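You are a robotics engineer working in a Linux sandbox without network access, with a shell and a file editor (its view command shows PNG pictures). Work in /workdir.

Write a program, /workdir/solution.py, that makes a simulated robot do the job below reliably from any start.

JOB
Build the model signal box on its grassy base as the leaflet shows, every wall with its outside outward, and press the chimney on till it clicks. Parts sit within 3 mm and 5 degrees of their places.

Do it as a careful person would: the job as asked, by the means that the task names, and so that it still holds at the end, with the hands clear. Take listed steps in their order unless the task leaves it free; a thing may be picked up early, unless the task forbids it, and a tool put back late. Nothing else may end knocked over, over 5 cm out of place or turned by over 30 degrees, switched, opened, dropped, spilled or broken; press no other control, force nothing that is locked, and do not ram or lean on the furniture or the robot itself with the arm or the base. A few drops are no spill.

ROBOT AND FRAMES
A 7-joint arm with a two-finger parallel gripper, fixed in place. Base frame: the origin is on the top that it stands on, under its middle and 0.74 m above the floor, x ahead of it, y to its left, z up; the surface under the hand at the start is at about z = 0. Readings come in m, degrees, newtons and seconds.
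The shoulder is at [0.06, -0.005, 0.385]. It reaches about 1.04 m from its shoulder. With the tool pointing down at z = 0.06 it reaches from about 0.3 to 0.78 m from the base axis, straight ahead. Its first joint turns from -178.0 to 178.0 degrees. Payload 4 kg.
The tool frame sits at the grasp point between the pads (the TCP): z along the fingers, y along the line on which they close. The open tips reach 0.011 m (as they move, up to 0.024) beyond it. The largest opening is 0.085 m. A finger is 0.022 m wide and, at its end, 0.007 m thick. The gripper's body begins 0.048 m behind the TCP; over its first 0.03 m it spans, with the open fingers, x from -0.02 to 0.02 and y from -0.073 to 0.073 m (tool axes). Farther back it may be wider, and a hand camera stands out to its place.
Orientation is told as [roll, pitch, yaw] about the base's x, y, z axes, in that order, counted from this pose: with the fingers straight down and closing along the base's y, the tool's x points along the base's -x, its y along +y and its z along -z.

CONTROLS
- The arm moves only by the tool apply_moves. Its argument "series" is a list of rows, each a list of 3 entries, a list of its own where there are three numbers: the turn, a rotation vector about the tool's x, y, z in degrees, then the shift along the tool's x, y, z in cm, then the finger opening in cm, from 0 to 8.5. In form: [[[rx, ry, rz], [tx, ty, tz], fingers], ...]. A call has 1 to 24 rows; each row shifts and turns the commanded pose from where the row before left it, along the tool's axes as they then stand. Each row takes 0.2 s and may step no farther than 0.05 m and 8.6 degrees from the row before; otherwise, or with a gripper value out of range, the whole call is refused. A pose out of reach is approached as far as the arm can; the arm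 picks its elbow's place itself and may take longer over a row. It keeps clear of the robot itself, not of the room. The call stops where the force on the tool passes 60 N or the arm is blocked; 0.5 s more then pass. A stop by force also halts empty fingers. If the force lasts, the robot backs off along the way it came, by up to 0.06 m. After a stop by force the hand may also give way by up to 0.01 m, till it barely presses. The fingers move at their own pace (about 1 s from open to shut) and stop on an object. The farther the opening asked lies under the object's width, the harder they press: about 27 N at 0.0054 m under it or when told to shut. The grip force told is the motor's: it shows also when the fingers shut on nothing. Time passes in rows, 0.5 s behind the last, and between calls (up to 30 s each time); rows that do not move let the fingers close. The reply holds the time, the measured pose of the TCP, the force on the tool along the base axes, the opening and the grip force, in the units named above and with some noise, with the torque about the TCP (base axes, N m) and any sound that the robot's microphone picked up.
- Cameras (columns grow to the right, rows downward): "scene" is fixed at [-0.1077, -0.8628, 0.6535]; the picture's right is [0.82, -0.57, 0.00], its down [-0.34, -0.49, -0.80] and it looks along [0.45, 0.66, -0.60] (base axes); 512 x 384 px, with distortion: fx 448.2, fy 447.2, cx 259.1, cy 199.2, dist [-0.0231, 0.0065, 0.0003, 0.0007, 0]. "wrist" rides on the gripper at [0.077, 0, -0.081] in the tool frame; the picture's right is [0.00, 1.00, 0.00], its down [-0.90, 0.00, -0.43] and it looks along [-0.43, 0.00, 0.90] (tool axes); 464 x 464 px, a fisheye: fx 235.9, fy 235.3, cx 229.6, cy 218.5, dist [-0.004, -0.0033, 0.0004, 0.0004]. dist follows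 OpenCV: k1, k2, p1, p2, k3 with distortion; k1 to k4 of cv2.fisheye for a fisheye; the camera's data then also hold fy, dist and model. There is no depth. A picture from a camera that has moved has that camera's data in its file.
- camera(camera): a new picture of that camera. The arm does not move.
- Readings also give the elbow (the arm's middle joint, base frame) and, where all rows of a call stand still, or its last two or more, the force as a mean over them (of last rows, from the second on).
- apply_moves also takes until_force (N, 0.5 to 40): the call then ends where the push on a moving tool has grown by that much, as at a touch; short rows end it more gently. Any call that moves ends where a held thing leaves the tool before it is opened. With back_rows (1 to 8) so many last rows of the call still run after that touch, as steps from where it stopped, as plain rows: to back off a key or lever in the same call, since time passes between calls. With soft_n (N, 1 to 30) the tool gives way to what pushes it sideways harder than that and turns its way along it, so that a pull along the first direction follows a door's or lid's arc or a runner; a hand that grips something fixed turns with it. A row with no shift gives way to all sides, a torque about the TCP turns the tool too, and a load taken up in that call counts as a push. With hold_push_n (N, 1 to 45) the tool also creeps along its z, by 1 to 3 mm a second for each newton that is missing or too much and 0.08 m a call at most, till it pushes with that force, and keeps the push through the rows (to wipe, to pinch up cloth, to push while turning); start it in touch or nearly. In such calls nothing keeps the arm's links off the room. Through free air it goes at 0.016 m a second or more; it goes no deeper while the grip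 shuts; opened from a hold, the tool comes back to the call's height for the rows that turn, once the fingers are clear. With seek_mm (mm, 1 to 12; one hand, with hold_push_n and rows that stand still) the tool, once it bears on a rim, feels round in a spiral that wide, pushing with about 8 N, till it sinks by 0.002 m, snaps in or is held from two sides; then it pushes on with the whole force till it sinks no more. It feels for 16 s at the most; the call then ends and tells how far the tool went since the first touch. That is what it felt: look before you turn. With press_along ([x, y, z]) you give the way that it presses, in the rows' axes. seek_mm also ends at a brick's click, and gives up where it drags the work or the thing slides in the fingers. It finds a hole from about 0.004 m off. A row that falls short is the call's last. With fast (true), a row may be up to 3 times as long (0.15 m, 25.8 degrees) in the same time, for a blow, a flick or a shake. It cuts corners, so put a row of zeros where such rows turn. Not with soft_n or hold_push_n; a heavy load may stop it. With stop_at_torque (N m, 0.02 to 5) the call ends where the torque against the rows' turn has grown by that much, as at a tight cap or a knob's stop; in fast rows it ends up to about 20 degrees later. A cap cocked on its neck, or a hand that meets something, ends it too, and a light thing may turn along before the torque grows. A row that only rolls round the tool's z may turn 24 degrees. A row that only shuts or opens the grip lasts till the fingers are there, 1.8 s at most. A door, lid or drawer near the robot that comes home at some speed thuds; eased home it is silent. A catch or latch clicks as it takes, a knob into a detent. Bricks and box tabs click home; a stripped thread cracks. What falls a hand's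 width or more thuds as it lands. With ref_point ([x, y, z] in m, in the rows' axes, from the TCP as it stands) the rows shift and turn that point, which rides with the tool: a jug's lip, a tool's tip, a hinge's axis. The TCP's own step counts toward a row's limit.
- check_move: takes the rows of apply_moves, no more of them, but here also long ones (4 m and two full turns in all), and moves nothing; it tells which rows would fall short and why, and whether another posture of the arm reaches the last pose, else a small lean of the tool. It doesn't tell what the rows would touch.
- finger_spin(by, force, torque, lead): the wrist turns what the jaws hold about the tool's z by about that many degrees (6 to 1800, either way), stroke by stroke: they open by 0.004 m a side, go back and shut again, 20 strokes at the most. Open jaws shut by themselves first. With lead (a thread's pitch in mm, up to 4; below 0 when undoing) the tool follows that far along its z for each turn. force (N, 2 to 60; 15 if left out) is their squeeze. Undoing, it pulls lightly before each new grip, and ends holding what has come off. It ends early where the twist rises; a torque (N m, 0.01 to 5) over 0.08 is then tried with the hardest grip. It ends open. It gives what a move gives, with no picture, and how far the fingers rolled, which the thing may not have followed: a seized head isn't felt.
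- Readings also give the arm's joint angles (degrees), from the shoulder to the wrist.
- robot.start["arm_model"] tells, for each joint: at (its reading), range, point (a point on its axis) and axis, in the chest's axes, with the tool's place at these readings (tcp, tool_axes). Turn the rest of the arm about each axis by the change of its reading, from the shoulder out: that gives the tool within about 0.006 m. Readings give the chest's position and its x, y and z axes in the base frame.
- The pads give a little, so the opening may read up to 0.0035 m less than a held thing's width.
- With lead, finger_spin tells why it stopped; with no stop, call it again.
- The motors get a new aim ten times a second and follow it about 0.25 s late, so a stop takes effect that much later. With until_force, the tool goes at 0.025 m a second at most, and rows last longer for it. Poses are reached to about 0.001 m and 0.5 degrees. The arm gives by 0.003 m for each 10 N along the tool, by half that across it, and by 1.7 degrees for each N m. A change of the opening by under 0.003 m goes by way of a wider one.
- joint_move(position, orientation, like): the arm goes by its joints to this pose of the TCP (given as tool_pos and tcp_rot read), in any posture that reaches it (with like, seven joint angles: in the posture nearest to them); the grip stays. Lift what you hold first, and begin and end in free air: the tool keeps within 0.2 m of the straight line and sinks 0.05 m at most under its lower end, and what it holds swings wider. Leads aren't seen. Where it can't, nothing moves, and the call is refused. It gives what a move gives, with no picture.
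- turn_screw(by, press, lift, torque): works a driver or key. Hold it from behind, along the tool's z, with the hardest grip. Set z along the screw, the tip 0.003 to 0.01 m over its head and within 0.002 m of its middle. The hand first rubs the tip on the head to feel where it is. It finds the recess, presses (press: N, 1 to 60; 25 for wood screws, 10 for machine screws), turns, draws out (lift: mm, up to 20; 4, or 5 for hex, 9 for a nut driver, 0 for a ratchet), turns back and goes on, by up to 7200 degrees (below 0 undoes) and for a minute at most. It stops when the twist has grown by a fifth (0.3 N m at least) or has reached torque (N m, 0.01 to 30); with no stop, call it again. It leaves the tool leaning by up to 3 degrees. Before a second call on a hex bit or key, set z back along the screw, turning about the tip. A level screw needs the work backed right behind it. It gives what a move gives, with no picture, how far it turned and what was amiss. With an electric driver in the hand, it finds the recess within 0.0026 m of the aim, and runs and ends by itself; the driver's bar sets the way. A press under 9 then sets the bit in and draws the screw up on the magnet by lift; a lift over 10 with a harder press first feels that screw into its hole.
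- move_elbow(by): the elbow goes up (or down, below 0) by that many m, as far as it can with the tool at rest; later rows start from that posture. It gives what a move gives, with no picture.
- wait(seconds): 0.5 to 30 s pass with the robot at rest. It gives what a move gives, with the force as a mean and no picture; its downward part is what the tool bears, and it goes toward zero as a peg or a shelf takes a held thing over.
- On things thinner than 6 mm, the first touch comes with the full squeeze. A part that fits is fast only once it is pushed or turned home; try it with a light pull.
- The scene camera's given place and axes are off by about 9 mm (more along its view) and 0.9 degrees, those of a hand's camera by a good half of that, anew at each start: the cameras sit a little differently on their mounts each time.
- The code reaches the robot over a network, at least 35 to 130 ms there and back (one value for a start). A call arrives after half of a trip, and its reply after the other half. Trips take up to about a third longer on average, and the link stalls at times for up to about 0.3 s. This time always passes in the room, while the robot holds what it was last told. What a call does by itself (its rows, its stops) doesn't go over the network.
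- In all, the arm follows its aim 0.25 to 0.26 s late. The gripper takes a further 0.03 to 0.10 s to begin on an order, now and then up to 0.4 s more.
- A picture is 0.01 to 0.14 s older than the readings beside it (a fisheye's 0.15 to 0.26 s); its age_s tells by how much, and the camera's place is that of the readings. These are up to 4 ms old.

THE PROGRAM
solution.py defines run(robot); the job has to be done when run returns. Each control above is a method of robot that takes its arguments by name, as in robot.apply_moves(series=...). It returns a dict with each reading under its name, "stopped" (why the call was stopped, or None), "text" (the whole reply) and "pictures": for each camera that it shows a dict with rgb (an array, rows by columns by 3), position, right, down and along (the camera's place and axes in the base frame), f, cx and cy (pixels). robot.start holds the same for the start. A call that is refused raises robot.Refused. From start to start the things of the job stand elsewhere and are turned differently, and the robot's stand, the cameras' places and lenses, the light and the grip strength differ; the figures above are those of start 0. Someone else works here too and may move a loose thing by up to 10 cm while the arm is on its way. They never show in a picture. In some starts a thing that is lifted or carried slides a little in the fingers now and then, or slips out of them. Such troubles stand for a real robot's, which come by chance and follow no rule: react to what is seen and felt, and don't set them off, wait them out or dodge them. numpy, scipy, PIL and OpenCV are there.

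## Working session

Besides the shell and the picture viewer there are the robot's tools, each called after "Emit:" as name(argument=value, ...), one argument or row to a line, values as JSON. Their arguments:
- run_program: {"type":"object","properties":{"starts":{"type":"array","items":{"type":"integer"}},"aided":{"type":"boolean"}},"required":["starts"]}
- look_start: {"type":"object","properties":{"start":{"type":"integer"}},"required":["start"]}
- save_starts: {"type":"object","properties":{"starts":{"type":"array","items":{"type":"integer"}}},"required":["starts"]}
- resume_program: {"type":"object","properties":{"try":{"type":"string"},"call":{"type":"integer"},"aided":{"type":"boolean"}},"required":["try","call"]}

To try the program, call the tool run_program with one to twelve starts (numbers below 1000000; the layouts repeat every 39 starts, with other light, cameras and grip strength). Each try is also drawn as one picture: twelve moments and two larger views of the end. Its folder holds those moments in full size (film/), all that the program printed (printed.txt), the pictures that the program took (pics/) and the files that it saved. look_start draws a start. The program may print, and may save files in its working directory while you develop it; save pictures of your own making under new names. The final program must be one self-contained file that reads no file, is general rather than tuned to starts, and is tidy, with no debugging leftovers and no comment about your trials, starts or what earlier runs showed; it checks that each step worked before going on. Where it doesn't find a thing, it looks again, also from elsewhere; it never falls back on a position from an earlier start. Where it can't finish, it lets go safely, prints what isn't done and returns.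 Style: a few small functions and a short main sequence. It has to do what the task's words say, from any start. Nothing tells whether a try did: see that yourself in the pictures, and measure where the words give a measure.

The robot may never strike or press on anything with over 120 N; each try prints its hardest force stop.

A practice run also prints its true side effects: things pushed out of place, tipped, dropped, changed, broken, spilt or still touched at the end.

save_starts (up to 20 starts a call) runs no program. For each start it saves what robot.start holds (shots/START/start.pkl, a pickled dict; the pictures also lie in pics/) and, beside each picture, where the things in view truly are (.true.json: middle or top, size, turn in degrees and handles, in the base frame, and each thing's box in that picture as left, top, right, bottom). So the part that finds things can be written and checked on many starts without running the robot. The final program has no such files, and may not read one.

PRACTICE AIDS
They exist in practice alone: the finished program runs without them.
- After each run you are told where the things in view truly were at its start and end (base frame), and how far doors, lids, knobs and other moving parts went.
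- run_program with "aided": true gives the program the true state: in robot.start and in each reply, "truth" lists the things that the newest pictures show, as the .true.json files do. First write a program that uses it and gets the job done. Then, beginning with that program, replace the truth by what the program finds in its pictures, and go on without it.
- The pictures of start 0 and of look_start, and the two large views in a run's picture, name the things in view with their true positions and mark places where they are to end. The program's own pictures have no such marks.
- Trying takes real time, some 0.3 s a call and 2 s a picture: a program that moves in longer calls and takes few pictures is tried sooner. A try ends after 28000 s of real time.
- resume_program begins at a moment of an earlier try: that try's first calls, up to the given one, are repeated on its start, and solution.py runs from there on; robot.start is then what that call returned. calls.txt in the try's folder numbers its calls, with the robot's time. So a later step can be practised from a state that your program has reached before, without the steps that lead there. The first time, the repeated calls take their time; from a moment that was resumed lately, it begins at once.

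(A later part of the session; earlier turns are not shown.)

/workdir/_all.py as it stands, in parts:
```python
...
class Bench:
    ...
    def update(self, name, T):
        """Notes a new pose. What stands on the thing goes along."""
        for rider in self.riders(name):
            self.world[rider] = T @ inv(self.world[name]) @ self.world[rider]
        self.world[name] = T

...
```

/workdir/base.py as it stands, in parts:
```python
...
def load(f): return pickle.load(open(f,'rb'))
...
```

Emit:
run_program(
  starts=[215,219,220,221,222,223,224,225,226,227,228,229],
  aided=false,
)

```text
start 215: the program ran to its end; ended at 1580 s after 916 calls; force stops 0; side effects: none; picture: runs/033_start215/film.png
truly, at the start (base frame, m): grassy kit base middle [0.287, -0.067, 0.04], turned -79.0 degrees; windowed long brick wall middle [0.261, 0.286, 0.034], turned -90.0 degrees; plain long brick wall middle [0.313, 0.286, 0.034], turned -90.0 degrees; plain short brick wall middle [0.261, 0.15, 0.034], turned -90.0 degrees; brick door wall middle [0.313, 0.15, 0.034], turned -90.0 degrees; long glazed wall middle [0.157, 0.286, 0.031], turned -90.0 degrees; long boarded wall middle [0.209, 0.286, 0.031], turned -90.0 degrees; boarded door wall middle [0.157, 0.15, 0.031], turned -90.0 degrees; short glazed wall middle [0.209, 0.15, 0.031], turned -90.0 degrees; locking frame middle [0.049, -0.442, 0.013], turned 25.0 degrees; cabin floor middle [0.014, -0.309, 0.028], turned 102.0 degrees; lever frame middle [0.368, -0.34, 0.02], turned -133.0 degrees; round stove middle [0.283, -0.559, 0.018], turned 96.0 degrees; slate roof middle [0.408, -0.457, 0.03], turned -6.0 degrees; brick staircase middle [0.187, -0.325, 0.037], turned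 -141.0 degrees; brick chimney middle [0.117, -0.336, 0.024], turned -153.0 degrees
truly, at the end (base frame, m): grassy kit base middle [0.287, -0.067, 0.04], turned -79.0 degrees; windowed long brick wall middle [0.252, -0.111, 0.046], turned -79.0 degrees; brick door wall middle [0.305, -0.166, 0.046], turned 11.0 degrees; long glazed wall middle [0.252, -0.111, 0.105], turned -79.0 degrees; short glazed wall middle [0.306, -0.167, 0.105], turned 11.0 degrees; cabin floor middle [0.294, -0.103, 0.102], turned -79.0 degrees; slate roof middle [0.293, -0.104, 0.148], turned -79.0 degrees; brick chimney middle [0.332, -0.139, 0.167], turned -169.0 degrees; signal box leaflet middle [0.52, -0.07, 0.133], turned -90.0 degrees; fittings board middle [0.25, -0.365, 0.007], turned -90.0 degrees
staircase: it has slipped
staircase: there is no clear way
staircase: there is no clear way
locking frame: it has slipped

start 219: the program ran to its end; ended at 856 s after 430 calls; force stops 0; side effects: none; picture: runs/033_start219/film.png
truly, at the start (base frame, m): grassy kit base middle [0.329, -0.119, 0.04], turned 85.0 degrees; windowed long brick wall middle [0.311, 0.236, 0.034], turned -90.0 degrees; plain long brick wall middle [0.363, 0.236, 0.034], turned -90.0 degrees; plain short brick wall middle [0.311, 0.1, 0.034], turned -90.0 degrees; brick door wall middle [0.363, 0.1, 0.034], turned -90.0 degrees; long glazed wall middle [0.207, 0.236, 0.031], turned -90.0 degrees; long boarded wall middle [0.259, 0.236, 0.031], turned -90.0 degrees; boarded door wall middle [0.207, 0.1, 0.031], turned -90.0 degrees; short glazed wall middle [0.259, 0.1, 0.031], turned -90.0 degrees; locking frame middle [0.123, -0.452, 0.017], turned -170.0 degrees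; cabin floor middle [0.252, -0.37, 0.041], turned -90.0 degrees; lever frame middle [0.474, -0.621, 0.014], turned 85.0 degrees; round stove middle [0.474, -0.516, 0.008], turned 90.0 degrees; slate roof middle [0.381, -0.391, 0.03], turned 87.0 degrees; brick staircase middle [0.024, -0.567, 0.031], turned 29.0 degrees; brick chimney middle [0.59, -0.431, 0.018], turned -19.0 degrees
truly, at the end (base frame, m): grassy kit base middle [0.329, -0.119, 0.04], turned 85.0 degrees; plain long brick wall middle [0.291, -0.08, 0.046], turned -95.0 degrees; plain short brick wall middle [0.326, -0.148, 0.046], turned -5.0 degrees; brick door wall middle [0.338, -0.019, 0.046], turned 175.0 degrees; long glazed wall middle [0.207, 0.236, 0.031], turned -90.0 degrees; long boarded wall middle [0.259, 0.236, 0.031], turned -90.0 degrees; boarded door wall middle [0.207, 0.1, 0.031], turned -90.0 degrees; short glazed wall middle [0.259, 0.1, 0.031], turned -90.0 degrees; cabin floor middle [0.332, -0.083, 0.102], turned 84.0 degrees; lever frame middle [0.474, -0.621, 0.014], turned 85.0 degrees; round stove middle [0.34, 0.443, 0.008], turned 115.0 degrees; slate roof middle [0.381, -0.391, 0.03], turned 87.0 degrees; brick staircase middle [0.31, -0.195, 0.049], turned 85.0 degrees; brick chimney middle [0.59, -0.431, 0.018], turned -19.0 degrees; slotted wall board middle [0.285, 0.18, 0.008], turned -90.0 degrees
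stove: there is no clear way
stove: there is no clear way
stove: there is no clear way
stove: there is no clear way
stove: there is no clear way
stove: there is no clear way
stove: there is no clear way
stove: there is no clear way
stove: there is no clear way
stove: there is no clear way
stove: there is no clear way
stove: there is no clear way
stove: there is no clear way
stove: there is no clear way
stove: there is no clear way
stove: the hand met something
stove: there is no clear way
stove: there is no clear way
stove: there is no clear way
stove: there is no clear way
stove: there is no clear way
stove: there is no clear way
stove: there is no clear way
stove: there is no clear way
Stopped: the stove keeps failing
Not in place: stove, lever frame, boarded door wall, long boarded wall, short glazed wall, long glazed wall, roof, chimney

start 220: the program ran to its end; ended at 1318 s after 783 calls; force stops 0; side effects: none; picture: runs/033_start220/film.png
truly, at the start (base frame, m): grassy kit base middle [0.304, -0.124, 0.04], turned -1.0 degrees; windowed long brick wall middle [0.301, 0.218, 0.034], turned -87.0 degrees; plain long brick wall middle [0.353, 0.221, 0.034], turned -87.0 degrees; plain short brick wall middle [0.308, 0.082, 0.034], turned -87.0 degrees; brick door wall middle [0.36, 0.085, 0.034], turned -87.0 degrees; long glazed wall middle [0.197, 0.212, 0.031], turned -87.0 degrees; long boarded wall middle [0.249, 0.215, 0.031], turned -87.0 degrees; boarded door wall middle [0.205, 0.076, 0.031], turned -87.0 degrees; short glazed wall middle [0.257, 0.079, 0.031], turned -87.0 degrees; locking frame middle [0.309, -0.557, 0.017], turned -151.0 degrees; cabin floor middle [0.252, -0.37, 0.041], turned -90.0 degrees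; lever frame middle [0.209, -0.519, 0.02], turned -4.0 degrees; round stove middle [0.622, -0.466, 0.018], turned -23.0 degrees; slate roof middle [0.393, -0.375, 0.03], turned -90.0 degrees; brick staircase middle [0.161, -0.581, 0.031], turned -180.0 degrees; brick chimney middle [0.124, -0.504, 0.008], turned 170.0 degrees
truly, at the end (base frame, m): grassy kit base middle [0.304, -0.124, 0.04], turned -1.0 degrees; windowed long brick wall middle [0.339, -0.166, 0.046], turned -1.0 degrees; plain short brick wall middle [0.275, -0.123, 0.046], turned -91.0 degrees; brick door wall middle [0.405, -0.126, 0.046], turned 89.0 degrees; long glazed wall middle [0.339, -0.167, 0.105], turned -1.0 degrees; boarded door wall middle [0.274, -0.124, 0.105], turned -91.0 degrees; cabin floor middle [0.34, -0.125, 0.102], turned -1.0 degrees; lever frame middle [0.331, -0.145, 0.094], turned -1.0 degrees; slate roof middle [0.34, -0.124, 0.148], turned 0.0 degrees; brick staircase middle [0.228, -0.11, 0.049], turned -1.0 degrees; brick chimney middle [0.382, -0.092, 0.167], turned 89.0 degrees; signal box leaflet middle [0.57, -0.12, 0.133], turned -90.0 degrees; slotted wall board middle [0.278, 0.161, 0.008], turned -87.0 degrees

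start 221: the program ran to its end; ended at 1013 s after 597 calls; force stops 0; side effects: none; picture: runs/033_start221/film.png
truly, at the start (base frame, m): grassy kit base middle [0.328, -0.123, 0.04], turned 117.0 degrees; windowed long brick wall middle [0.313, 0.235, 0.034], turned -91.0 degrees; plain long brick wall middle [0.365, 0.234, 0.034], turned -91.0 degrees; plain short brick wall middle [0.31, 0.099, 0.034], turned -91.0 degrees; brick door wall middle [0.362, 0.098, 0.034], turned -91.0 degrees; long glazed wall middle [0.209, 0.237, 0.031], turned -91.0 degrees; long boarded wall middle [0.261, 0.236, 0.031], turned -91.0 degrees; boarded door wall middle [0.206, 0.101, 0.031], turned -91.0 degrees; short glazed wall middle [0.258, 0.1, 0.031], turned -91.0 degrees; locking frame middle [0.246, -0.603, 0.013], turned 90.0 degrees; cabin floor middle [0.286, -0.401, 0.04], turned 89.0 degrees; lever frame middle [0.085, -0.432, 0.014], turned 64.0 degrees; round stove middle [0.148, -0.557, 0.018], turned 116.0 degrees; slate roof middle [0.485, -0.56, 0.028], turned 151.0 degrees; brick staircase middle [0.13, -0.225, 0.031], turned 166.0 degrees; brick chimney middle [0.386, -0.369, 0.024], turned 64.0 degrees
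truly, at the end (base frame, m): grassy kit base middle [0.328, -0.123, 0.04], turned 117.0 degrees; plain long brick wall middle [0.274, -0.111, 0.046], turned -63.0 degrees; plain short brick wall middle [0.342, -0.149, 0.046], turned 27.0 degrees; long boarded wall middle [0.274, -0.111, 0.105], turned -62.0 degrees; boarded door wall middle [0.341, -0.149, 0.105], turned 27.0 degrees; cabin floor middle [0.311, -0.092, 0.102], turned 117.0 degrees; slate roof middle [0.312, -0.092, 0.148], turned 117.0 degrees; brick staircase middle [0.353, -0.197, 0.049], turned 117.0 degrees; brick chimney middle [0.264, -0.07, 0.167], turned -152.0 degrees; slotted wall board middle [0.286, 0.179, 0.008], turned -91.0 degrees; signal box leaflet middle [0.568, -0.196, 0.133], turned -90.0 degrees

start 222: the program ran to its end; ended at 1819 s after 992 calls; force stops 0; side effects: none; picture: runs/033_start222/film.png
truly, at the start (base frame, m): grassy kit base middle [0.321, 0.178, 0.04], turned -80.0 degrees; windowed long brick wall middle [0.311, 0.536, 0.034], turned -90.0 degrees; plain long brick wall middle [0.363, 0.536, 0.034], turned -90.0 degrees; plain short brick wall middle [0.311, 0.4, 0.034], turned -90.0 degrees; brick door wall middle [0.363, 0.4, 0.034], turned -90.0 degrees; long glazed wall middle [0.207, 0.536, 0.031], turned -90.0 degrees; long boarded wall middle [0.259, 0.536, 0.031], turned -90.0 degrees; boarded door wall middle [0.207, 0.4, 0.031], turned -90.0 degrees; short glazed wall middle [0.259, 0.4, 0.031], turned -90.0 degrees; locking frame middle [0.523, -0.278, 0.013], turned 19.0 degrees; cabin floor middle [0.252, -0.07, 0.041], turned -90.0 degrees; round stove middle [0.485, -0.075, 0.018], turned -89.0 degrees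; slate roof middle [0.393, -0.075, 0.03], turned -90.0 degrees; brick staircase middle [0.174, -0.283, 0.011], turned -7.0 degrees; brick chimney middle [0.396, -0.277, 0.018], turned -107.0 degrees; slotted wall board middle [0.285, 0.48, 0.008], turned -90.0 degrees
truly, at the end (base frame, m): grassy kit base middle [0.322, 0.179, 0.04], turned -80.0 degrees; windowed long brick wall middle [0.286, 0.136, 0.046], turned -80.0 degrees; plain long brick wall middle [0.369, 0.151, 0.046], turned 100.0 degrees; plain short brick wall middle [0.317, 0.207, 0.046], turned -170.0 degrees; long glazed wall middle [0.287, 0.137, 0.105], turned -80.0 degrees; boarded door wall middle [0.317, 0.207, 0.105], turned -170.0 degrees; cabin floor middle [0.329, 0.144, 0.102], turned -80.0 degrees; slate roof middle [0.328, 0.144, 0.148], turned -81.0 degrees; brick staircase middle [0.32, 0.256, 0.049], turned -80.0 degrees; brick chimney middle [0.367, 0.107, 0.167], turned -80.0 degrees; signal box leaflet middle [0.57, 0.18, 0.133], turned -90.0 degrees; fittings board middle [0.3, -0.115, 0.007], turned -90.0 degrees
plain short wall: it has slipped
plain short wall: the arm was stopped on its way
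plain short wall: it has slipped
long boarded wall: it has slipped

start 223: the program ran to its end; ended at 1224 s after 730 calls; force stops 0; side effects: none; picture: runs/033_start223/film.png
truly, at the start (base frame, m): grassy kit base middle [0.311, -0.119, 0.04], turned -91.0 degrees; windowed long brick wall middle [0.311, 0.236, 0.034], turned -90.0 degrees; plain long brick wall middle [0.363, 0.236, 0.034], turned -90.0 degrees; plain short brick wall middle [0.311, 0.1, 0.034], turned -90.0 degrees; brick door wall middle [0.363, 0.1, 0.034], turned -90.0 degrees; long glazed wall middle [0.207, 0.236, 0.031], turned -90.0 degrees; long boarded wall middle [0.259, 0.236, 0.031], turned -90.0 degrees; boarded door wall middle [0.207, 0.1, 0.031], turned -90.0 degrees; short glazed wall middle [0.259, 0.1, 0.031], turned -90.0 degrees; locking frame middle [0.079, -0.559, 0.013], turned 103.0 degrees; cabin floor middle [0.252, -0.37, 0.041], turned -90.0 degrees; lever frame middle [0.545, -0.535, 0.014], turned 92.0 degrees; round stove middle [0.186, -0.576, 0.018], turned -67.0 degrees; slate roof middle [0.378, -0.411, 0.03], turned -86.0 degrees; brick staircase middle [0.045, -0.349, 0.031], turned -6.0 degrees; brick chimney middle [0.435, -0.21, 0.018], turned -37.0 degrees
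truly, at the end (base frame, m): grassy kit base middle [0.311, -0.119, 0.04], turned -91.0 degrees; windowed long brick wall middle [0.269, -0.155, 0.046], turned -91.0 degrees; brick door wall middle [0.309, -0.22, 0.046], turned -1.0 degrees; long glazed wall middle [0.268, -0.154, 0.105], turned -91.0 degrees; short glazed wall middle [0.308, -0.22, 0.105], turned -1.0 degrees; cabin floor middle [0.31, -0.155, 0.102], turned -91.0 degrees; slate roof middle [0.31, -0.155, 0.148], turned -91.0 degrees; brick chimney middle [0.341, -0.198, 0.167], turned 88.0 degrees; signal box leaflet middle [0.57, -0.12, 0.133], turned -90.0 degrees; fittings board middle [0.3, -0.415, 0.007], turned -90.0 degrees
plain short wall: it has slipped

start 224: the program ran to its end; ended at 1213 s after 723 calls; force stops 0; side effects: none; picture: runs/033_start224/film.png
truly, at the start (base frame, m): grassy kit base middle [0.295, 0.08, 0.04], turned -90.0 degrees; windowed long brick wall middle [0.311, 0.436, 0.034], turned -90.0 degrees; plain long brick wall middle [0.363, 0.436, 0.034], turned -90.0 degrees; plain short brick wall middle [0.311, 0.3, 0.034], turned -90.0 degrees; brick door wall middle [0.363, 0.3, 0.034], turned -90.0 degrees; long glazed wall middle [0.207, 0.436, 0.031], turned -90.0 degrees; long boarded wall middle [0.259, 0.436, 0.031], turned -90.0 degrees; boarded door wall middle [0.207, 0.3, 0.031], turned -90.0 degrees; short glazed wall middle [0.259, 0.3, 0.031], turned -90.0 degrees; locking frame middle [0.08, -0.241, 0.013], turned 29.0 degrees; cabin floor middle [0.227, -0.282, 0.037], turned -22.0 degrees; lever frame middle [0.369, -0.372, 0.007], turned -169.0 degrees; round stove middle [0.454, -0.314, 0.024], turned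 -26.0 degrees; slate roof middle [0.393, -0.175, 0.03], turned -90.0 degrees; brick staircase middle [0.425, 0.018, 0.031], turned -176.0 degrees; brick chimney middle [0.511, -0.23, 0.018], turned 144.0 degrees
truly, at the end (base frame, m): grassy kit base middle [0.295, 0.08, 0.04], turned -90.0 degrees; windowed long brick wall middle [0.254, 0.044, 0.046], turned -90.0 degrees; plain long brick wall middle [0.337, 0.045, 0.046], turned 90.0 degrees; plain short brick wall middle [0.295, 0.109, 0.046], turned 180.0 degrees; long glazed wall middle [0.253, 0.045, 0.105], turned -90.0 degrees; boarded door wall middle [0.296, 0.109, 0.105], turned 180.0 degrees; cabin floor middle [0.295, 0.044, 0.102], turned -90.0 degrees; lever frame middle [0.276, 0.052, 0.094], turned -90.0 degrees; slate roof middle [0.296, 0.044, 0.148], turned -90.0 degrees; brick staircase middle [0.307, 0.158, 0.049], turned -90.0 degrees; brick chimney middle [0.328, 0.001, 0.167], turned 180.0 degrees; signal box leaflet middle [0.57, 0.08, 0.133], turned -90.0 degrees; fittings board middle [0.3, -0.215, 0.007], turned -90.0 degrees
locking frame: it has slipped

start 225: the program ran to its end; ended at 1161 s after 712 calls; force stops 0; side effects: none; picture: runs/033_start225/film.png
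truly, at the start (base frame, m): grassy kit base middle [0.311, -0.107, 0.04], turned -92.0 degrees; windowed long brick wall middle [0.311, 0.236, 0.034], turned -90.0 degrees; plain long brick wall middle [0.363, 0.236, 0.034], turned -90.0 degrees; plain short brick wall middle [0.311, 0.1, 0.034], turned -90.0 degrees; brick door wall middle [0.363, 0.1, 0.034], turned -90.0 degrees; long glazed wall middle [0.207, 0.236, 0.031], turned -90.0 degrees; long boarded wall middle [0.259, 0.236, 0.031], turned -90.0 degrees; boarded door wall middle [0.207, 0.1, 0.031], turned -90.0 degrees; short glazed wall middle [0.259, 0.1, 0.031], turned -90.0 degrees; locking frame middle [0.091, -0.366, 0.013], turned -76.0 degrees; cabin floor middle [0.247, -0.395, 0.041], turned 85.0 degrees; lever frame middle [0.239, -0.626, 0.014], turned -32.0 degrees; round stove middle [0.456, -0.558, 0.018], turned -118.0 degrees; slate roof middle [0.393, -0.375, 0.03], turned -90.0 degrees; brick staircase middle [0.031, -0.548, 0.031], turned -47.0 degrees; brick chimney middle [0.259, -0.559, 0.018], turned 65.0 degrees
truly, at the end (base frame, m): grassy kit base middle [0.311, -0.107, 0.04], turned -92.0 degrees; windowed long brick wall middle [0.267, -0.141, 0.046], turned -92.0 degrees; brick door wall middle [0.307, -0.208, 0.046], turned -2.0 degrees; long glazed wall middle [0.267, -0.141, 0.105], turned -93.0 degrees; short glazed wall middle [0.306, -0.208, 0.105], turned -3.0 degrees; cabin floor middle [0.309, -0.143, 0.102], turned -93.0 degrees; slate roof middle [0.309, -0.143, 0.148], turned -93.0 degrees; brick chimney middle [0.339, -0.187, 0.167], turned 87.0 degrees; signal box leaflet middle [0.57, -0.12, 0.133], turned -90.0 degrees; fittings board middle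 [0.3, -0.415, 0.007], turned -90.0 degrees

start 226: the program ran to its end; ended at 1224 s after 706 calls; force stops 0; side effects: none; picture: runs/033_start226/film.png
truly, at the start (base frame, m): grassy kit base middle [0.296, 0.091, 0.04], turned 19.0 degrees; windowed long brick wall middle [0.311, 0.436, 0.034], turned -90.0 degrees; plain long brick wall middle [0.363, 0.436, 0.034], turned -90.0 degrees; plain short brick wall middle [0.311, 0.3, 0.034], turned -90.0 degrees; brick door wall middle [0.363, 0.3, 0.034], turned -90.0 degrees; long glazed wall middle [0.207, 0.436, 0.031], turned -90.0 degrees; long boarded wall middle [0.259, 0.436, 0.031], turned -90.0 degrees; boarded door wall middle [0.207, 0.3, 0.031], turned -90.0 degrees; short glazed wall middle [0.259, 0.3, 0.031], turned -90.0 degrees; locking frame middle [0.264, -0.372, 0.009], turned -16.0 degrees; cabin floor middle [0.252, -0.17, 0.041], turned -90.0 degrees; lever frame middle [0.469, -0.321, 0.018], turned 24.0 degrees; round stove middle [0.497, -0.195, 0.018], turned -29.0 degrees; slate roof middle [0.393, -0.175, 0.03], turned -90.0 degrees; brick staircase middle [0.139, -0.27, 0.037], turned 2.0 degrees; brick chimney middle [0.151, -0.219, 0.024], turned 89.0 degrees
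truly, at the end (base frame, m): grassy kit base middle [0.296, 0.091, 0.04], turned 19.0 degrees; plain long brick wall middle [0.316, 0.142, 0.046], turned -161.0 degrees; plain short brick wall middle [0.269, 0.081, 0.046], turned -71.0 degrees; brick door wall middle [0.392, 0.124, 0.046], turned 109.0 degrees; long boarded wall middle [0.316, 0.143, 0.105], turned -161.0 degrees; cabin floor middle [0.33, 0.103, 0.102], turned 19.0 degrees; slate roof middle [0.329, 0.103, 0.148], turned 20.0 degrees; brick staircase middle [0.219, 0.076, 0.049], turned 19.0 degrees; brick chimney middle [0.358, 0.147, 0.167], turned -161.0 degrees; signal box leaflet middle [0.57, 0.08, 0.133], turned -90.0 degrees; slotted wall board middle [0.285, 0.38, 0.008], turned -90.0 degrees
lever frame: it has slipped

start 227: the program ran to its end; ended at 1357 s after 857 calls; force stops 0; side effects: none; picture: runs/033_start227/film.png
truly, at the start (base frame, m): grassy kit base middle [0.295, -0.171, 0.04], turned -92.0 degrees; windowed long brick wall middle [0.311, 0.186, 0.034], turned -90.0 degrees; plain long brick wall middle [0.363, 0.186, 0.034], turned -90.0 degrees; plain short brick wall middle [0.311, 0.05, 0.034], turned -90.0 degrees; brick door wall middle [0.363, 0.05, 0.034], turned -90.0 degrees; long glazed wall middle [0.207, 0.186, 0.031], turned -90.0 degrees; long boarded wall middle [0.259, 0.186, 0.031], turned -90.0 degrees; boarded door wall middle [0.207, 0.05, 0.031], turned -90.0 degrees; short glazed wall middle [0.259, 0.05, 0.031], turned -90.0 degrees; locking frame middle [0.273, -0.678, 0.013], turned 170.0 degrees; cabin floor middle [0.252, -0.42, 0.041], turned -90.0 degrees; lever frame middle [0.446, -0.662, 0.014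], turned 16.0 degrees; round stove middle [0.167, -0.553, 0.024], turned 118.0 degrees; slate roof middle [0.393, -0.425, 0.03], turned -90.0 degrees; brick staircase middle [0.093, -0.461, 0.031], turned 119.0 degrees; brick chimney middle [0.207, -0.515, 0.024], turned 82.0 degrees
truly, at the end (base frame, m): grassy kit base middle [0.295, -0.171, 0.04], turned -92.0 degrees; windowed long brick wall middle [0.252, -0.206, 0.046], turned -92.0 degrees; plain long brick wall middle [0.337, -0.209, 0.046], turned 88.0 degrees; brick door wall middle [0.292, -0.272, 0.046], turned -2.0 degrees; long glazed wall middle [0.253, -0.206, 0.105], turned -92.0 degrees; short glazed wall middle [0.293, -0.273, 0.105], turned -2.0 degrees; cabin floor middle [0.295, -0.208, 0.102], turned -92.0 degrees; slate roof middle [0.296, -0.208, 0.148], turned -92.0 degrees; brick staircase middle [0.31, -0.095, 0.049], turned -92.0 degrees; brick chimney middle [0.326, -0.251, 0.167], turned 178.0 degrees; signal box leaflet middle [0.57, -0.17, 0.133], turned -90.0 degrees; fittings board middle [0.3, -0.465, 0.007], turned -90.0 degrees
locking frame: the fingers missed it
short glazed wall: it does not go in

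start 228: the program ran to its end; ended at 1537 s after 905 calls; force stops 0; side effects: none; picture: runs/033_start228/film.png
truly, at the start (base frame, m): grassy kit base middle [0.308, 0.076, 0.04], turned -90.0 degrees; windowed long brick wall middle [0.311, 0.436, 0.034], turned -90.0 degrees; plain long brick wall middle [0.363, 0.436, 0.034], turned -90.0 degrees; plain short brick wall middle [0.311, 0.3, 0.034], turned -90.0 degrees; brick door wall middle [0.363, 0.3, 0.034], turned -90.0 degrees; long glazed wall middle [0.207, 0.436, 0.031], turned -90.0 degrees; long boarded wall middle [0.259, 0.436, 0.031], turned -90.0 degrees; boarded door wall middle [0.207, 0.3, 0.031], turned -90.0 degrees; short glazed wall middle [0.259, 0.3, 0.031], turned -90.0 degrees; locking frame middle [0.285, -0.33, 0.019], turned -154.0 degrees; cabin floor middle [0.252, -0.17, 0.041], turned -90.0 degrees; lever frame middle [0.332, -0.438, 0.014], turned 113.0 degrees; round stove middle [0.416, -0.131, 0.024], turned 178.0 degrees; slate roof middle [0.412, -0.219, 0.03], turned 1.0 degrees; brick staircase middle [0.067, -0.223, 0.031], turned 5.0 degrees; brick chimney middle [0.12, -0.331, 0.008], turned -27.0 degrees
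truly, at the end (base frame, m): grassy kit base middle [0.307, 0.076, 0.04], turned -89.0 degrees; windowed long brick wall middle [0.266, 0.04, 0.046], turned -89.0 degrees; brick door wall middle [0.309, -0.025, 0.046], turned 1.0 degrees; long glazed wall middle [0.266, 0.04, 0.105], turned -89.0 degrees; short glazed wall middle [0.309, -0.025, 0.105], turned 0.0 degrees; cabin floor middle [0.308, 0.04, 0.102], turned -89.0 degrees; round stove middle [0.327, 0.002, 0.098], turned -164.0 degrees; slate roof middle [0.309, 0.04, 0.148], turned -89.0 degrees; brick staircase middle [0.319, 0.153, 0.049], turned -89.0 degrees; brick chimney middle [0.342, -0.002, 0.167], turned -180.0 degrees; signal box leaflet middle [0.57, 0.08, 0.133], turned -90.0 degrees; fittings board middle [0.3, -0.215, 0.007], turned -90.0 degrees
plain short wall: it does not go in
chimney: it has slipped

start 229: the program ran to its end; ended at 1204 s after 723 calls; force stops 0; side effects: none; picture: runs/033_start229/film.png
truly, at the start (base frame, m): grassy kit base middle [0.295, -0.18, 0.04], turned -92.0 degrees; windowed long brick wall middle [0.311, 0.186, 0.034], turned -90.0 degrees; plain long brick wall middle [0.363, 0.186, 0.034], turned -90.0 degrees; plain short brick wall middle [0.311, 0.05, 0.034], turned -90.0 degrees; brick door wall middle [0.363, 0.05, 0.034], turned -90.0 degrees; long glazed wall middle [0.207, 0.186, 0.031], turned -90.0 degrees; long boarded wall middle [0.259, 0.186, 0.031], turned -90.0 degrees; boarded door wall middle [0.207, 0.05, 0.031], turned -90.0 degrees; short glazed wall middle [0.259, 0.05, 0.031], turned -90.0 degrees; locking frame middle [0.269, -0.616, 0.009], turned 8.0 degrees; cabin floor middle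 [0.252, -0.42, 0.041], turned -90.0 degrees; lever frame middle [0.066, -0.45, 0.014], turned -2.0 degrees; round stove middle [0.17, -0.517, 0.024], turned 107.0 degrees; slate roof middle [0.41, -0.467, 0.03], turned -171.0 degrees; brick staircase middle [0.068, -0.286, 0.031], turned -9.0 degrees; brick chimney middle [0.422, -0.233, 0.018], turned -78.0 degrees
truly, at the end (base frame, m): grassy kit base middle [0.295, -0.18, 0.04], turned -92.0 degrees; windowed long brick wall middle [0.253, -0.214, 0.046], turned -92.0 degrees; brick door wall middle [0.292, -0.281, 0.046], turned -2.0 degrees; long glazed wall middle [0.253, -0.214, 0.105], turned -91.0 degrees; short glazed wall middle [0.293, -0.281, 0.105], turned -1.0 degrees; cabin floor middle [0.295, -0.215, 0.102], turned -92.0 degrees; slate roof middle [0.294, -0.216, 0.148], turned -92.0 degrees; brick chimney middle [0.325, -0.258, 0.167], turned -91.0 degrees; signal box leaflet middle [0.57, -0.17, 0.133], turned -90.0 degrees; fittings board middle [0.3, -0.465, 0.007], turned -90.0 degrees
```

```bash
cd /workdir
python3 - <<'EOF'
import json
b=json.load(open('/workdir/bases.json'))
b.update({"215":[287,-67,-79],"219":[329,-119,85],"220":[304,-124,-1],"221":[328,-123,117],"222":[322,179,-80],"223":[311,-119,-91],"224":[295,80,-90],"225":[311,-107,-92],"226":[296,91,19],"227":[295,-171,-92],"228":[307,76,-89],"229":[295,-180,-92]})
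json.dump(b,open('/workdir/bases.json','w'))
EOF
cat src/50_arm.py
```

```text
# ---------------------------------------------------------------- the arm

DOWN = pose(y=180)
SLIDE = 26  # how far a part may slide down in the fingers


class Trouble(Exception):
    """A step did not work."""


def raised(T, by):
    return pose((0, 0, by)) @ T


def lean(T):
    """How far the tool points off the vertical."""
    return np.degrees(np.arccos(np.clip(-T[..., 2, 2], -1, 1)))


def polar(T):
    """Tool poses as the wrist's bearing, radius and height, the tool's yaw from that bearing, and its tilt."""
    x, y, z = np.moveaxis(T[..., :3, 3] - WRIST * T[..., :3, 2] - SHOULDER, -1, 0)
    bearing, yaw = np.degrees(np.arctan2([y, -T[..., 1, 0] - T[..., 0, 1]], [x, T[..., 1, 1] - T[..., 0, 0]]))
    tilt = lean(T) / (norm(T[..., :2, 2], axis=-1) + 1e-9)
    return np.array([bearing, np.hypot(x, y), z, (yaw - bearing) % 360, T[..., 1, 2] * tilt, -T[..., 0, 2] * tilt])


def from_polar(bearing, radius, z, yaw, *tilt):
    wrist = pose(SHOULDER, z=bearing) @ (radius, 0, z, 1)
    return twist([*wrist[:3], *tilt, 0]) @ pose(z=bearing + yaw) @ DOWN @ pose((0, 0, WRIST))


def wrist_bend(T):
    """The angle by which the tool points below the forearm's line, and the angle between the two."""
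    bearing, radius, z = polar(T)[:3]
    span, turn = np.hypot(radius, z), np.radians(bearing)
    droop = np.arccos(np.clip((span ** 2 + 314.4 ** 2 - 420.8 ** 2) / (2 * 314.4 * span), -1, 1)) - np.arctan2(z, radius)
    out, down = np.cos(turn) * T[..., 0, 2] + np.sin(turn) * T[..., 1, 2], -T[..., 2, 2]
    return np.degrees([np.arctan2(down, out) - droop, np.arccos(np.clip(np.cos(droop) * out + np.sin(droop) * down, -1, 1))])


def reachable(T, roll=160):
    """Whether the elbow and the wrist joints allow these tool poses, with the wrist rolled by so much at the most."""
    bearing, radius, z, yaw = polar(T)[:4]
    return (radius > 252) & (np.hypot(radius, z) < 716) & (abs(yaw - 180) < roll) & (abs(bearing) < 125) & (wrist_bend(T)[1] < 105)


def lifted(T, by):
    """A tool pose that is raised, and drawn in towards the robot where it would be out of reach otherwise."""
    bearing, radius, z = polar(raised(T, by))[:3]
    back = np.clip(radius - np.sqrt(705 ** 2 - z ** 2), 0, by / 2)
    return pose(pose(z=bearing)[:3, :3] @ (-back, 0, by)) @ T


def line(A, B, step=45):
    """Poses along the straight line from A to B."""
    v = untwist(inv(A) @ B)
    n = int(max(norm(v[:3]) / step, norm(v[3:]) / 8)) + 1
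    return [A @ twist(v * i / n) for i in range(1, n + 1)]


def swing(A, B):
    """Poses from A to B round the robot, so that the wrist stays in reach and within its turning range."""
    a, b = polar(A), polar(B)
    for n in itertools.count(len(line(A, B))):
        path = [from_polar(*q) for q in np.linspace(a, b, n + 1)]
        if all(np.less(apart(P, Q), (48, 8.4)).all() for P, Q in zip(path, path[1:])):
            return path[1:]


def gap(points, things, least):
    """How near these points come to the things, where that is less than the given distance."""
    low, high = points.min(0) - least, points.max(0) + least
    for shape, T in things:
        bounds = moved(T, shape.bounds)
        if (bounds.max(0) > low).all() and (bounds.min(0) < high).all():
            own = (points - T[:3, 3]) @ T[:3, :3]
            own = own[(np.abs(own - shape.middle) < shape.bounds[-1] - shape.middle + max(least, 0)).all(1)]
            least = shape.distance(own).min(initial=least) if len(own) else least
    return least


def clear(T, opening, things, margin, load=(), every=2):
    """Whether the hand at T and its load, even if that has slid down, keep this far from the things and the table."""
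    fingers = hand(round(opening))
    parts = [(moved(T, HAND_BODY.points[::every // 2]), margin + 4),
             (moved(T, np.vstack([fingers.points[::every], fingers.corners])), margin),
             *((moved(raised(T @ P, -by), shape.points[::5]), room) for shape, P in load for by, room in ((0, margin), (SLIDE, 1)))]
    return all(gap(points, things, room) >= room and points[:, 2].min() >= min(room, 2) for points, room in parts)


class Arm:
    """Moves the tool through poses and keeps the last readings."""

    def __init__(self, robot):
        self.robot, self.load, self.hold, self.heard = robot, [], None, ''
        self.note(robot.start)
        self.aim, self.opening = self.tool, min(85, self.width)
        picture = robot.start['pictures']['wrist']
        axes = Rotation.from_matrix(np.c_[picture['right'], picture['down'], picture['along']]).as_rotvec(degrees=True)
        View.mount = inv(self.tool) @ twist([*np.multiply(picture['position'], 1000), *axes])

    def note(self, reply):
        roll, pitch, yaw = reply['tcp_rot']
        self.tool = pose(np.multiply(reply['tool_pos'], 1000), z=yaw, y=pitch, x=roll) @ DOWN
        self.width, self.joints = reply['gripper_width'] * 1000, reply['joint angles']
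        self.heard += str(reply.get('heard') or '')

    def rows(self, path):
        moves = [untwist(inv(A) @ B) for A, B in zip(path, path[1:])]
        return [[v[3:].tolist(), (v[:3] / 10).tolist(), self.opening / 10] for v in moves]

    def follow(self, path, rest=0, **options):
        """Goes through the poses and rests for some rows. Tells whether nothing stopped it."""
        path = [self.aim, *path]
        path += path[-1:] * rest
        rows = self.rows(path)
        for i in range(0, len(rows), 24):
            reply = self.robot.apply_moves(series=rows[i:i + 24], **options)
            self.note(reply)
            aim = path[min(i + 24, len(rows))]
            off = apart(aim, self.tool)
            stopped = reply['stopped'] or np.greater(off, (18, 5)).any()
            self.aim = self.tool if stopped or (rest > 1 and np.greater(off, (3.5, 1)).any()) else aim
            if self.load and abs(self.width - self.hold) > 2.5:
                self.hold = self.width
                raise Trouble('it has slipped')
            if stopped:
                return False
        return True

    def creep(self, T, point=(0, 0, 0), within=.35):
        """Brings the tool, and above all a point that rides with it, to a pose that is near.
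        The arm rounds its aims, so they are shifted by what is missing till the tool is near enough."""
        for share in 1, 1, .7, .6, .6, .5:
            here, there = moved(np.array([self.tool, T]), np.array([point], float))[:, 0]
            turn = Rotation.from_matrix(T[:3, :3] @ self.tool[:3, :3].T).as_rotvec(degrees=True)
            turn *= norm(turn) > .42
            if norm((there - here) * (1, 1, .3)) < within and not turn.any():
                break
            aim = twist(np.r_[here + share * (there - here), share * turn]) @ pose(-here) @ self.aim
            if not self.follow(line(self.aim, aim), rest=1):
                raise Trouble('the hand met something')

    def feel(self, shift, force, step=1., rest=0):
        """Moves in small steps till the force has grown by so much. Tells whether it has."""
        count = int(np.ceil(norm(shift) / step))
        path = [pose(np.multiply(shift, i / count)) @ self.aim for i in range(1, count + 1)]
        return not self.follow(path, rest, until_force=force)

    def grip(self, opening):
        self.load, self.opening = [], float(np.clip(opening, 0, 85))
        self.follow([], rest=1)
        self.hold = self.width

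    def allows(self, path):
        """Whether the joints can follow these poses."""
        rows = self.rows([self.aim, *path[::-(len(path) // 25 + 1)][::-1]])
        return 'would fall short' not in self.robot.check_move(series=rows)

    def route(self, goal, things):
        """The lowest clear way, above all loose things, to a pose over the goal: direct, or else by a detour near the robot."""
        openings = {round(max(self.width, 0))} | (set() if self.load else {round(self.opening)})
        points = np.vstack([hand(min(openings)).corners, *(moved(P, shape.corners) for shape, P in self.load)])
        for margin, height, detour in itertools.product((14, 4, -4), range(82, 300, 14), (False, True)):
            up, over = (lifted(T, max(0, height - moved(T, points)[:, 2].min())) for T in (self.aim, goal))
            bearing, _, z, yaw = (polar(up) + polar(over))[:4] / 2
            via = from_polar(bearing, 400, z, yaw, 0, 0)
            path = [up, *(swing(up, via) + swing(via, over) if detour else swing(up, over))]
            if all(clear(T, opening, things, margin, self.load, 4) for T in path[::-1] for opening in openings):
                path = line(self.aim, up)[:-1] + path[int(up[2, 3] == self.aim[2, 3]):]
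                if self.allows(path):
                    return path
        raise Trouble('there is no clear way')

    def unwind(self, things):
        """Brings a wrist that has flipped over, or an elbow that has strayed, back to the usual posture, high over the table."""
        yaw = np.clip(polar(self.aim)[3] - self.joints[6] / 2, 10, 350)
        there, usual = (from_polar(-50, 330, 200, turn, -19, -16) for turn in (yaw, 180))
        if not self.follow(self.route(there, things), rest=2):
            raise Trouble('the arm was stopped on its way')
        orientation = Rotation.from_matrix((usual @ DOWN)[:3, :3]).as_euler('xyz', degrees=True)
        with contextlib.suppress(self.robot.Refused):
            self.note(self.robot.joint_move(position=(usual[:3, 3] / 1000).tolist(), orientation=orientation.tolist(),
                                            like=[-50, 15, 0, 120, 0, 22, 0]))
            self.aim = self.tool

    def travel(self, goal, things):
        """Goes over the goal and feels its way down from there."""
        if not self.load and (abs(self.joints[4]) > 100 or abs(self.joints[2]) > 75):
            self.unwind(things)
        path = self.route(goal, things)
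        if not self.follow(path, rest=2):
            raise Trouble('the arm was stopped on its way')
        if path[-1][2, 3] > goal[2, 3] + .01 and self.feel(goal[:3, 3] - self.aim[:3, 3], 7, 15, rest=2):
            raise Trouble('the hand met something')

    def look(self):
        return View(self.robot.camera(camera='wrist')['pictures']['wrist'], self.tool, round(max(self.width, 0)), self.load)
```

```bash
cd /workdir; sed -n 22,260p src/60_plan.py
```

```text
}
ALIKE = {'locking frame': 180, 'chimney': 90, 'stove': 15}
# Pairs of faces to hold: their middle with y across them, the width between them, and their size along x and z.
HANDLES = {
    'staircase': [(pose((10, 0, 35)), 22, (28, 24)), (pose((0, 0, 3), z=90), 70, (22, 6))],
    'locking frame': [(pose((0, 0, 16)), 18.2, (40, 20)), (pose((0, 0, 13), z=90), 70, (18, 26))],
    'lever frame': [(pose((0, 0, 7)), 13.8, (40, 14)), (pose((0, 0, 7), z=90), 60, (14, 14))],
    'floor': [(pose((-6, 13, 17)), 14, (36, 20))],
    'roof': [(pose((0, 0, 40)), 14.5, (40, 16))],
    'stove': [(pose((0, 0, 14)), 16, (6, 20))],
    'chimney': [(pose((0, 0, 17)), 16, (14, 22))],
}
for name in RACK_SLOTS:
    length, _, height = np.ptp(SHAPES[name].corners, axis=0)
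    HANDLES[name] = [(pose((0, 0, height - 14)), 5, (56, 28)), (pose((0, 0, height / 2), x=90), height, (length, 5)),
                     (pose((0, 0, height / 2), z=90, y=90), length, (height, 5))][:2 + int(length < 80)]
Move = collections.namedtuple('Move', 'start goal grasp width opening release')


def things(world, *without):
    return [(SHAPES[name], T) for name, T in world.items() if name not in without]


def alike(name, T):
    """The poses in which a part looks the same as in this one."""
    return [T @ pose(z=turn) for turn in range(0, 360, ALIKE.get(name, 360))]


def place(world, name):
    host, T, _ = PLACES[name]
    return world[host] @ T


@functools.cache
def grasps(name):
    """Tool poses in a part's frame, their widths and costs. It is best if much of the pads touches, over the centre of mass."""
    pad = np.array([(x, 0, -z) for x in np.arange(-10.5, 11) for z in np.arange(.5, 28)])
    found = []
    for handle, width, (length, height) in HANDLES[name]:
        centre = moved(inv(handle), SHAPES[name].centre[None])[0]
        for tilt, x, z in itertools.product(range(-180, 180, 6), np.linspace(-1, 1, 7) * min(length / 2 + 4, 18),
                                            np.linspace(-1, 1, 11) * (height / 2 + 3.5)):
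            tips = pose((x, 0, z), y=180 + tilt)
            touch = moved(tips, pad)
            touch = touch[(np.abs(touch[:, 0]) <= length / 2) & (np.abs(touch[:, 2]) <= height / 2)]
            if len(touch) > 14 and np.ptp(touch[:, 2]) > 1.9:
                cost = 15 * np.log(len(pad) / len(touch)) + np.abs(touch.mean(0) - centre) @ (.8, 0, .2) + np.hypot(x, z) / 5
                found += [(handle @ tips @ pose((0, 0, -tip(width)), z=flip), width, cost + width / 3) for flip in (0, 180)]
    return [np.array(column) for column in zip(*found)]


@functools.cache
def pinches(name):
    """Like grasps, but askew over a wall's upper and lower edges: good enough to get it out of an awkward spot."""
    handle, height, (length, _) = HANDLES[name][1]
    found = []
    for skew, side, tilt, x, depth in itertools.product(range(-30, 31, 10), (0, 180), range(-30, 31, 15),
                                                        np.linspace(-1, 1, 7) * (length / 2 - 14), (2.5, 4, 6)):
        sine, cosine = abs(np.sin(np.radians(skew))), np.cos(np.radians(skew))
        width, reach = height * cosine + 5 * sine, height / 2 * sine - 2.5 * cosine + depth - 11 * abs(np.sin(np.radians(tilt)))
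        tips = handle @ pose(x=skew, y=side) @ pose((x, 0, reach), y=tilt)
        found += [(tips @ pose((0, 0, -tip(width)), z=flip), width, abs(skew) / 2 + abs(x) / 2 - 5 * depth) for flip in (0, 180)]
    return [np.array(column) for column in zip(*found)]


def way_out(T):
    """The steepest direction in which the open fingers slide off what is between them."""
    return unit(np.array([0, 0, 1]) - T[2, 1] * T[:3, 1])


def strain(tools):
    """A quick rating of tool poses. It is 0 if they are in reach, close about level and are off the table,
    more near the end of the wrist's roll, else infinite."""
    lowest = moved(tools, np.array([(11, 0, 12), (-11, 0, 12), (-45, 0, -80), (112, 0, -80)]))[..., 2].min(-1)
    possible = reachable(tools, 171) & reachable(raised(tools, 70), 171) & (abs(tools[..., 2, 1]) < .72) & (lowest > 0)
    return np.where(possible, 40 * (abs(polar(tools)[3] - 180) > 160), np.inf)


def opening_for(shape, T, grasp, width, others, margin):
    """The opening with which the hand can come to a part at T in this grasp, or leave it; None if there is none."""
    tool, least = T @ grasp, min(margin, 1)
    for opening in np.minimum(width + np.array([12, 7] if margin > 1 else [12, 7, 4]), 85):
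        if all(clear(pose(way_out(tool) * height) @ tool, opening, others, margin) for height in (0, 12, 30, 60)):
            shuts = gap(moved(tool, hand(round(width)).edges[0]), others, least) == least
            return opening if shuts and clear(tool, opening, [(shape, T)], least) else None


def moves(name, start, goals, others, steepest, failed, holds=grasps):
    """Yields a way to take a part with one grasp to each of some poses that differ in place and yaw, the best first.
    Tool poses like those that have failed come later."""
    if not len(goals):
        return
    tools, widths, costs = holds(name)
    starts, goals, shape = np.array(alike(name, start)), np.array(goals), SHAPES[name]
    tilt, picks = lean(goals[0] @ tools), starts[:, None] @ tools
    drops = np.full((len(goals), len(tools)), np.inf)
    drops[:, tilt < steepest] = strain(goals[:, None] @ tools[tilt < steepest])
    costs = costs + lean(picks) ** 2 / 100 + tilt ** 2 / 70 + abs(polar(picks)[3] - 160) / 60 + 30 * abs(picks[..., 2, 1])
    costs += np.clip(10 - wrist_bend(picks)[0], 0, 30) / 3 + strain(picks) + drops.min(0)
    for T in failed:
        costs += 8 * ((picks[..., :3, :3] * T[:3, :3]).sum((-1, -2)) > 2.9)
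    options = sorted((costs[i, j] + extra, i, j, margin) for i, j in np.argwhere((costs < np.inf) & (lean(picks) < 62))
                     for margin, extra in ((4, 0), (2, 8), (1, 20)))
    for n in np.unique(np.geomspace(1, len(options), 4000).astype(int)) if options else ():
        _, i, j, margin = options[n - 1]
        left = np.flatnonzero(drops[:, j] < np.inf)
        opening = len(left) and opening_for(shape, starts[i], tools[j], widths[j], others, margin)
        for k in left[np.argsort(abs(polar(goals[left] @ tools[j])[3] - 150) + drops[left, j])] if opening else ():
            release = opening_for(shape, goals[k], tools[j], widths[j], others, max(margin, 1.5))
            if release:
                drops[k] = np.inf
                yield Move(starts[i], goals[k], tools[j], widths[j], opening, release)


def stances(name, T):
    """The ways in which a part can wait for a new grasp, those most like its pose T first. Walls can stand on any edge."""
    turned = [pose(y=turn) @ pose(-SHAPES[name].middle) for turn in (90, -90, 180) if name in RACK_SLOTS]
    ways = rests(name) + [raised(way, -moved(way, SHAPES[name].corners)[:, 2].min()) for way in turned]
    return sorted(ways, key=lambda way: -way[2, :3] @ T[2, :3])


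def stands(name, T):
    """Whether a part is a wall that stands on an edge."""
    return name in RACK_SLOTS and abs(T[2, 1]) < .3 and np.abs(T[2, :3]).max() > .95


def free_spots(name, near, others):
    """Places on the table with room for a part and the hand, where the arm reaches well, the best and nearest first."""
    ring = np.array([(0, 0, 6)] + [pose(z=a)[:3, :3] @ (SHAPES[name].radius, 0, 6) for a in range(0, 360, 30)])
    above = np.array([(0, 0, 150)])
    spots = [((x, y, 0), abs(np.hypot(x - SHOULDER[0], y) - 480)) for x in range(100, 601, 40) for y in range(-680, 681, 40)]
    costs = {spot: norm(spot - near) + 10 * max(off, 80) - 30 * gap(ring + spot, others, 50) - 30 * gap(above + spot, others, 110)
             for spot, off in spots if off < 160}
    return sorted(costs, key=costs.get)


def stopovers(world, name, stance):
    """Poses in which a part can wait for a new grasp: a standing wall in a free slot, others on the bare table."""
    if stands(name, stance):
        others = things(world, name, 'rack')
        waits = [world['rack'] @ pose((x, y, 6), z=turn) @ stance for x, y in RACK_SLOTS.values() for turn in (0, 180)]
    else:
        others = things(world, name)
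        waits = [pose(spot, z=yaw) @ stance for spot in free_spots(name, world[name][:3, 3], others)[:12:3] for yaw in range(0, 360, 30)]
    return [T for T in waits if gap(moved(T, SHAPES[name].points), others, 8) == 8]


def distance(world, name, T, other):
    """How far a part at T is from another thing, up to 40."""
    return gap(moved(T, SHAPES[name].points), [(SHAPES[other], world[other])], 40)


def neighbours(world, name, parts):
    """Those of the parts that are near one of them, the nearest first."""
    gaps = {other: distance(world, name, world[name], other) for other in parts if other in world and other != name}
    return sorted((other for other in gaps if gaps[other] < 40), key=gaps.get)


def plan(world, name, stops, failed=()):
    """The first move of a way that takes a part to its place with so many stopovers, or None."""
    others, start = things(world, name), world[name]
    if not stops:
        return next(moves(name, start, alike(name, place(world, name)), others, 50 if name in RACK_SLOTS else 27, failed), None)
    ways = stances(name, start)
    if stops == 1:
        ways = rests(name)[:1] + [way for way in ways if stands(name, way) and abs(way[2, 2]) < .5]
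    for stance in ways[:1] if stops == 3 else ways:
        waits = stopovers(world, name, stance)
        for move in moves(name, start, waits, others, 62, failed):
            if plan({**world, name: move.goal}, name, stops - 1):
                return move


def rescue(world, name, failed):
    """A move that takes a fallen wall, tilted as it is, to the bare table, where it can lie flat; or None."""
    T = pose(-moved(world[name], SHAPES[name].middle[None])[0]) @ world[name]
    waits = stopovers(world, name, raised(T, 8 - moved(T, SHAPES[name].corners)[:, 2].min()))
    return next(moves(name, world[name], waits, things(world, name), 62, failed, pinches), None)


def slides(world, name):
    """Yields poses to which a fallen wall can slide and where the fingers have room at its edges, the nearest first."""
    shape, others, (tools, widths, costs) = SHAPES[name], things(world, name), pinches(name)
    along, deepest = unit(world[name][:3, 0] * (1, 1, 0)), gap(moved(world[name], shape.points), others, 0) - 1.5
    ways = dict.fromkeys(range(0, 360, 30), world[name])
    for step in range(20):
        for turn, before in list(ways.items()):
            T = ways[turn] = rested(shape, pose(8 * pose(z=turn)[:3, :3] @ along) @ before, others)
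            holds = np.flatnonzero((costs < -12) & (strain(T @ tools) == 0) & (lean(T @ tools) < 45))[::3] if step else ()
            if (T - world[name])[2] @ (*shape.middle, 1) > 2 or gap(moved(T, shape.points), others, 0) < deepest:
                del ways[turn]
            elif any(opening_for(shape, T, tools[j], widths[j], others, 2) for j in holds):
                yield ways.pop(turn)


def drags(world, name):
    """Yields where a fallen wall can slide to, each time with a way for the shut fingers that press on its middle."""
    middle = SHAPES[name].middle[None]
    for goal in slides(world, name) if abs(world[name][2, 1]) > .75 else ():
        start, end = moved(np.array([world[name], goal]), middle)[:, 0] + (0, 0, 10)
        points = np.linspace(start, (*end[:2], start[2]), int(norm(end - start) / 2.5))
        for pitch, yaw in itertools.product((0, 20, -20, 40, -40), range(0, 360, 30)):
            path = np.array([pose(point, z=yaw) @ DOWN @ pose(y=pitch) @ pose((0, 0, -tip(0))) for point in points])
            if not strain(path).any() and all(clear(T, 0, things(world, name), 2) for T in [raised(path[0], 40), *path[::4]]):
                yield goal, path
                break


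def handy(world, name):
    """Whether a part can be taken straight to its place, well clear of the house, once those before it are built in."""
    world, house = dict(world), list(itertools.takewhile(name.__ne__, PLACES))
    for other in house:
        if PLACES[other][0] in world:
            world[other] = place(world, other)
    move = plan(world, name, 0)
    house = [(SHAPES[other], world[other]) for other in house if other in world]
    return bool(move) and move.opening > move.width + 5 and clear(move.start @ move.grasp, move.opening, house, 12)


def redirected(world, name, move, goals):
    """The move of a held part, changed to end at the first of these goals that its grasp allows, if need be with a touch."""
    for margin, goal in itertools.product((1.5, 0, -3), goals):
        release = strain(raised(goal @ move.grasp, 3)) < np.inf and opening_for(SHAPES[name], goal, move.grasp, move.width, things(world), margin)
        if release:
            return move._replace(goal=goal, release=release)
    raise Trouble('the hand cannot take it there')


def viewpoint(point, distance, things, cost):
    """The cheapest tool pose from which the camera faces a point from about this distance, if possible with nothing between."""
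    tools = np.array([pose(point, z=yaw) @ DOWN @ pose(y=pitch, x=roll) @ pose(-View.mount[:3, 3] - far * pose(y=-18)[:3, 2])
                      for yaw in range(0, 360, 20) for pitch in range(-45, 46, 15) for roll in (-25, 0, 25)
                      for far in (distance, distance + 50)])
    tools = sorted(tools[reachable(tools) & (wrist_bend(tools)[0] > 8)], key=lambda T: cost(T) + lean(T) + norm(T[:3, 3] - point) / 2)
    for between, T in itertools.product((things, []), tools):
        eye = moved(T, View.mount[None, :3, 3])[0]
        if clear(T, 85, things, 15, every=4) and gap(np.linspace(eye, point, 30)[:-8], between, 8) == 8:
            return T
    raise Trouble('there is no clear view')
```

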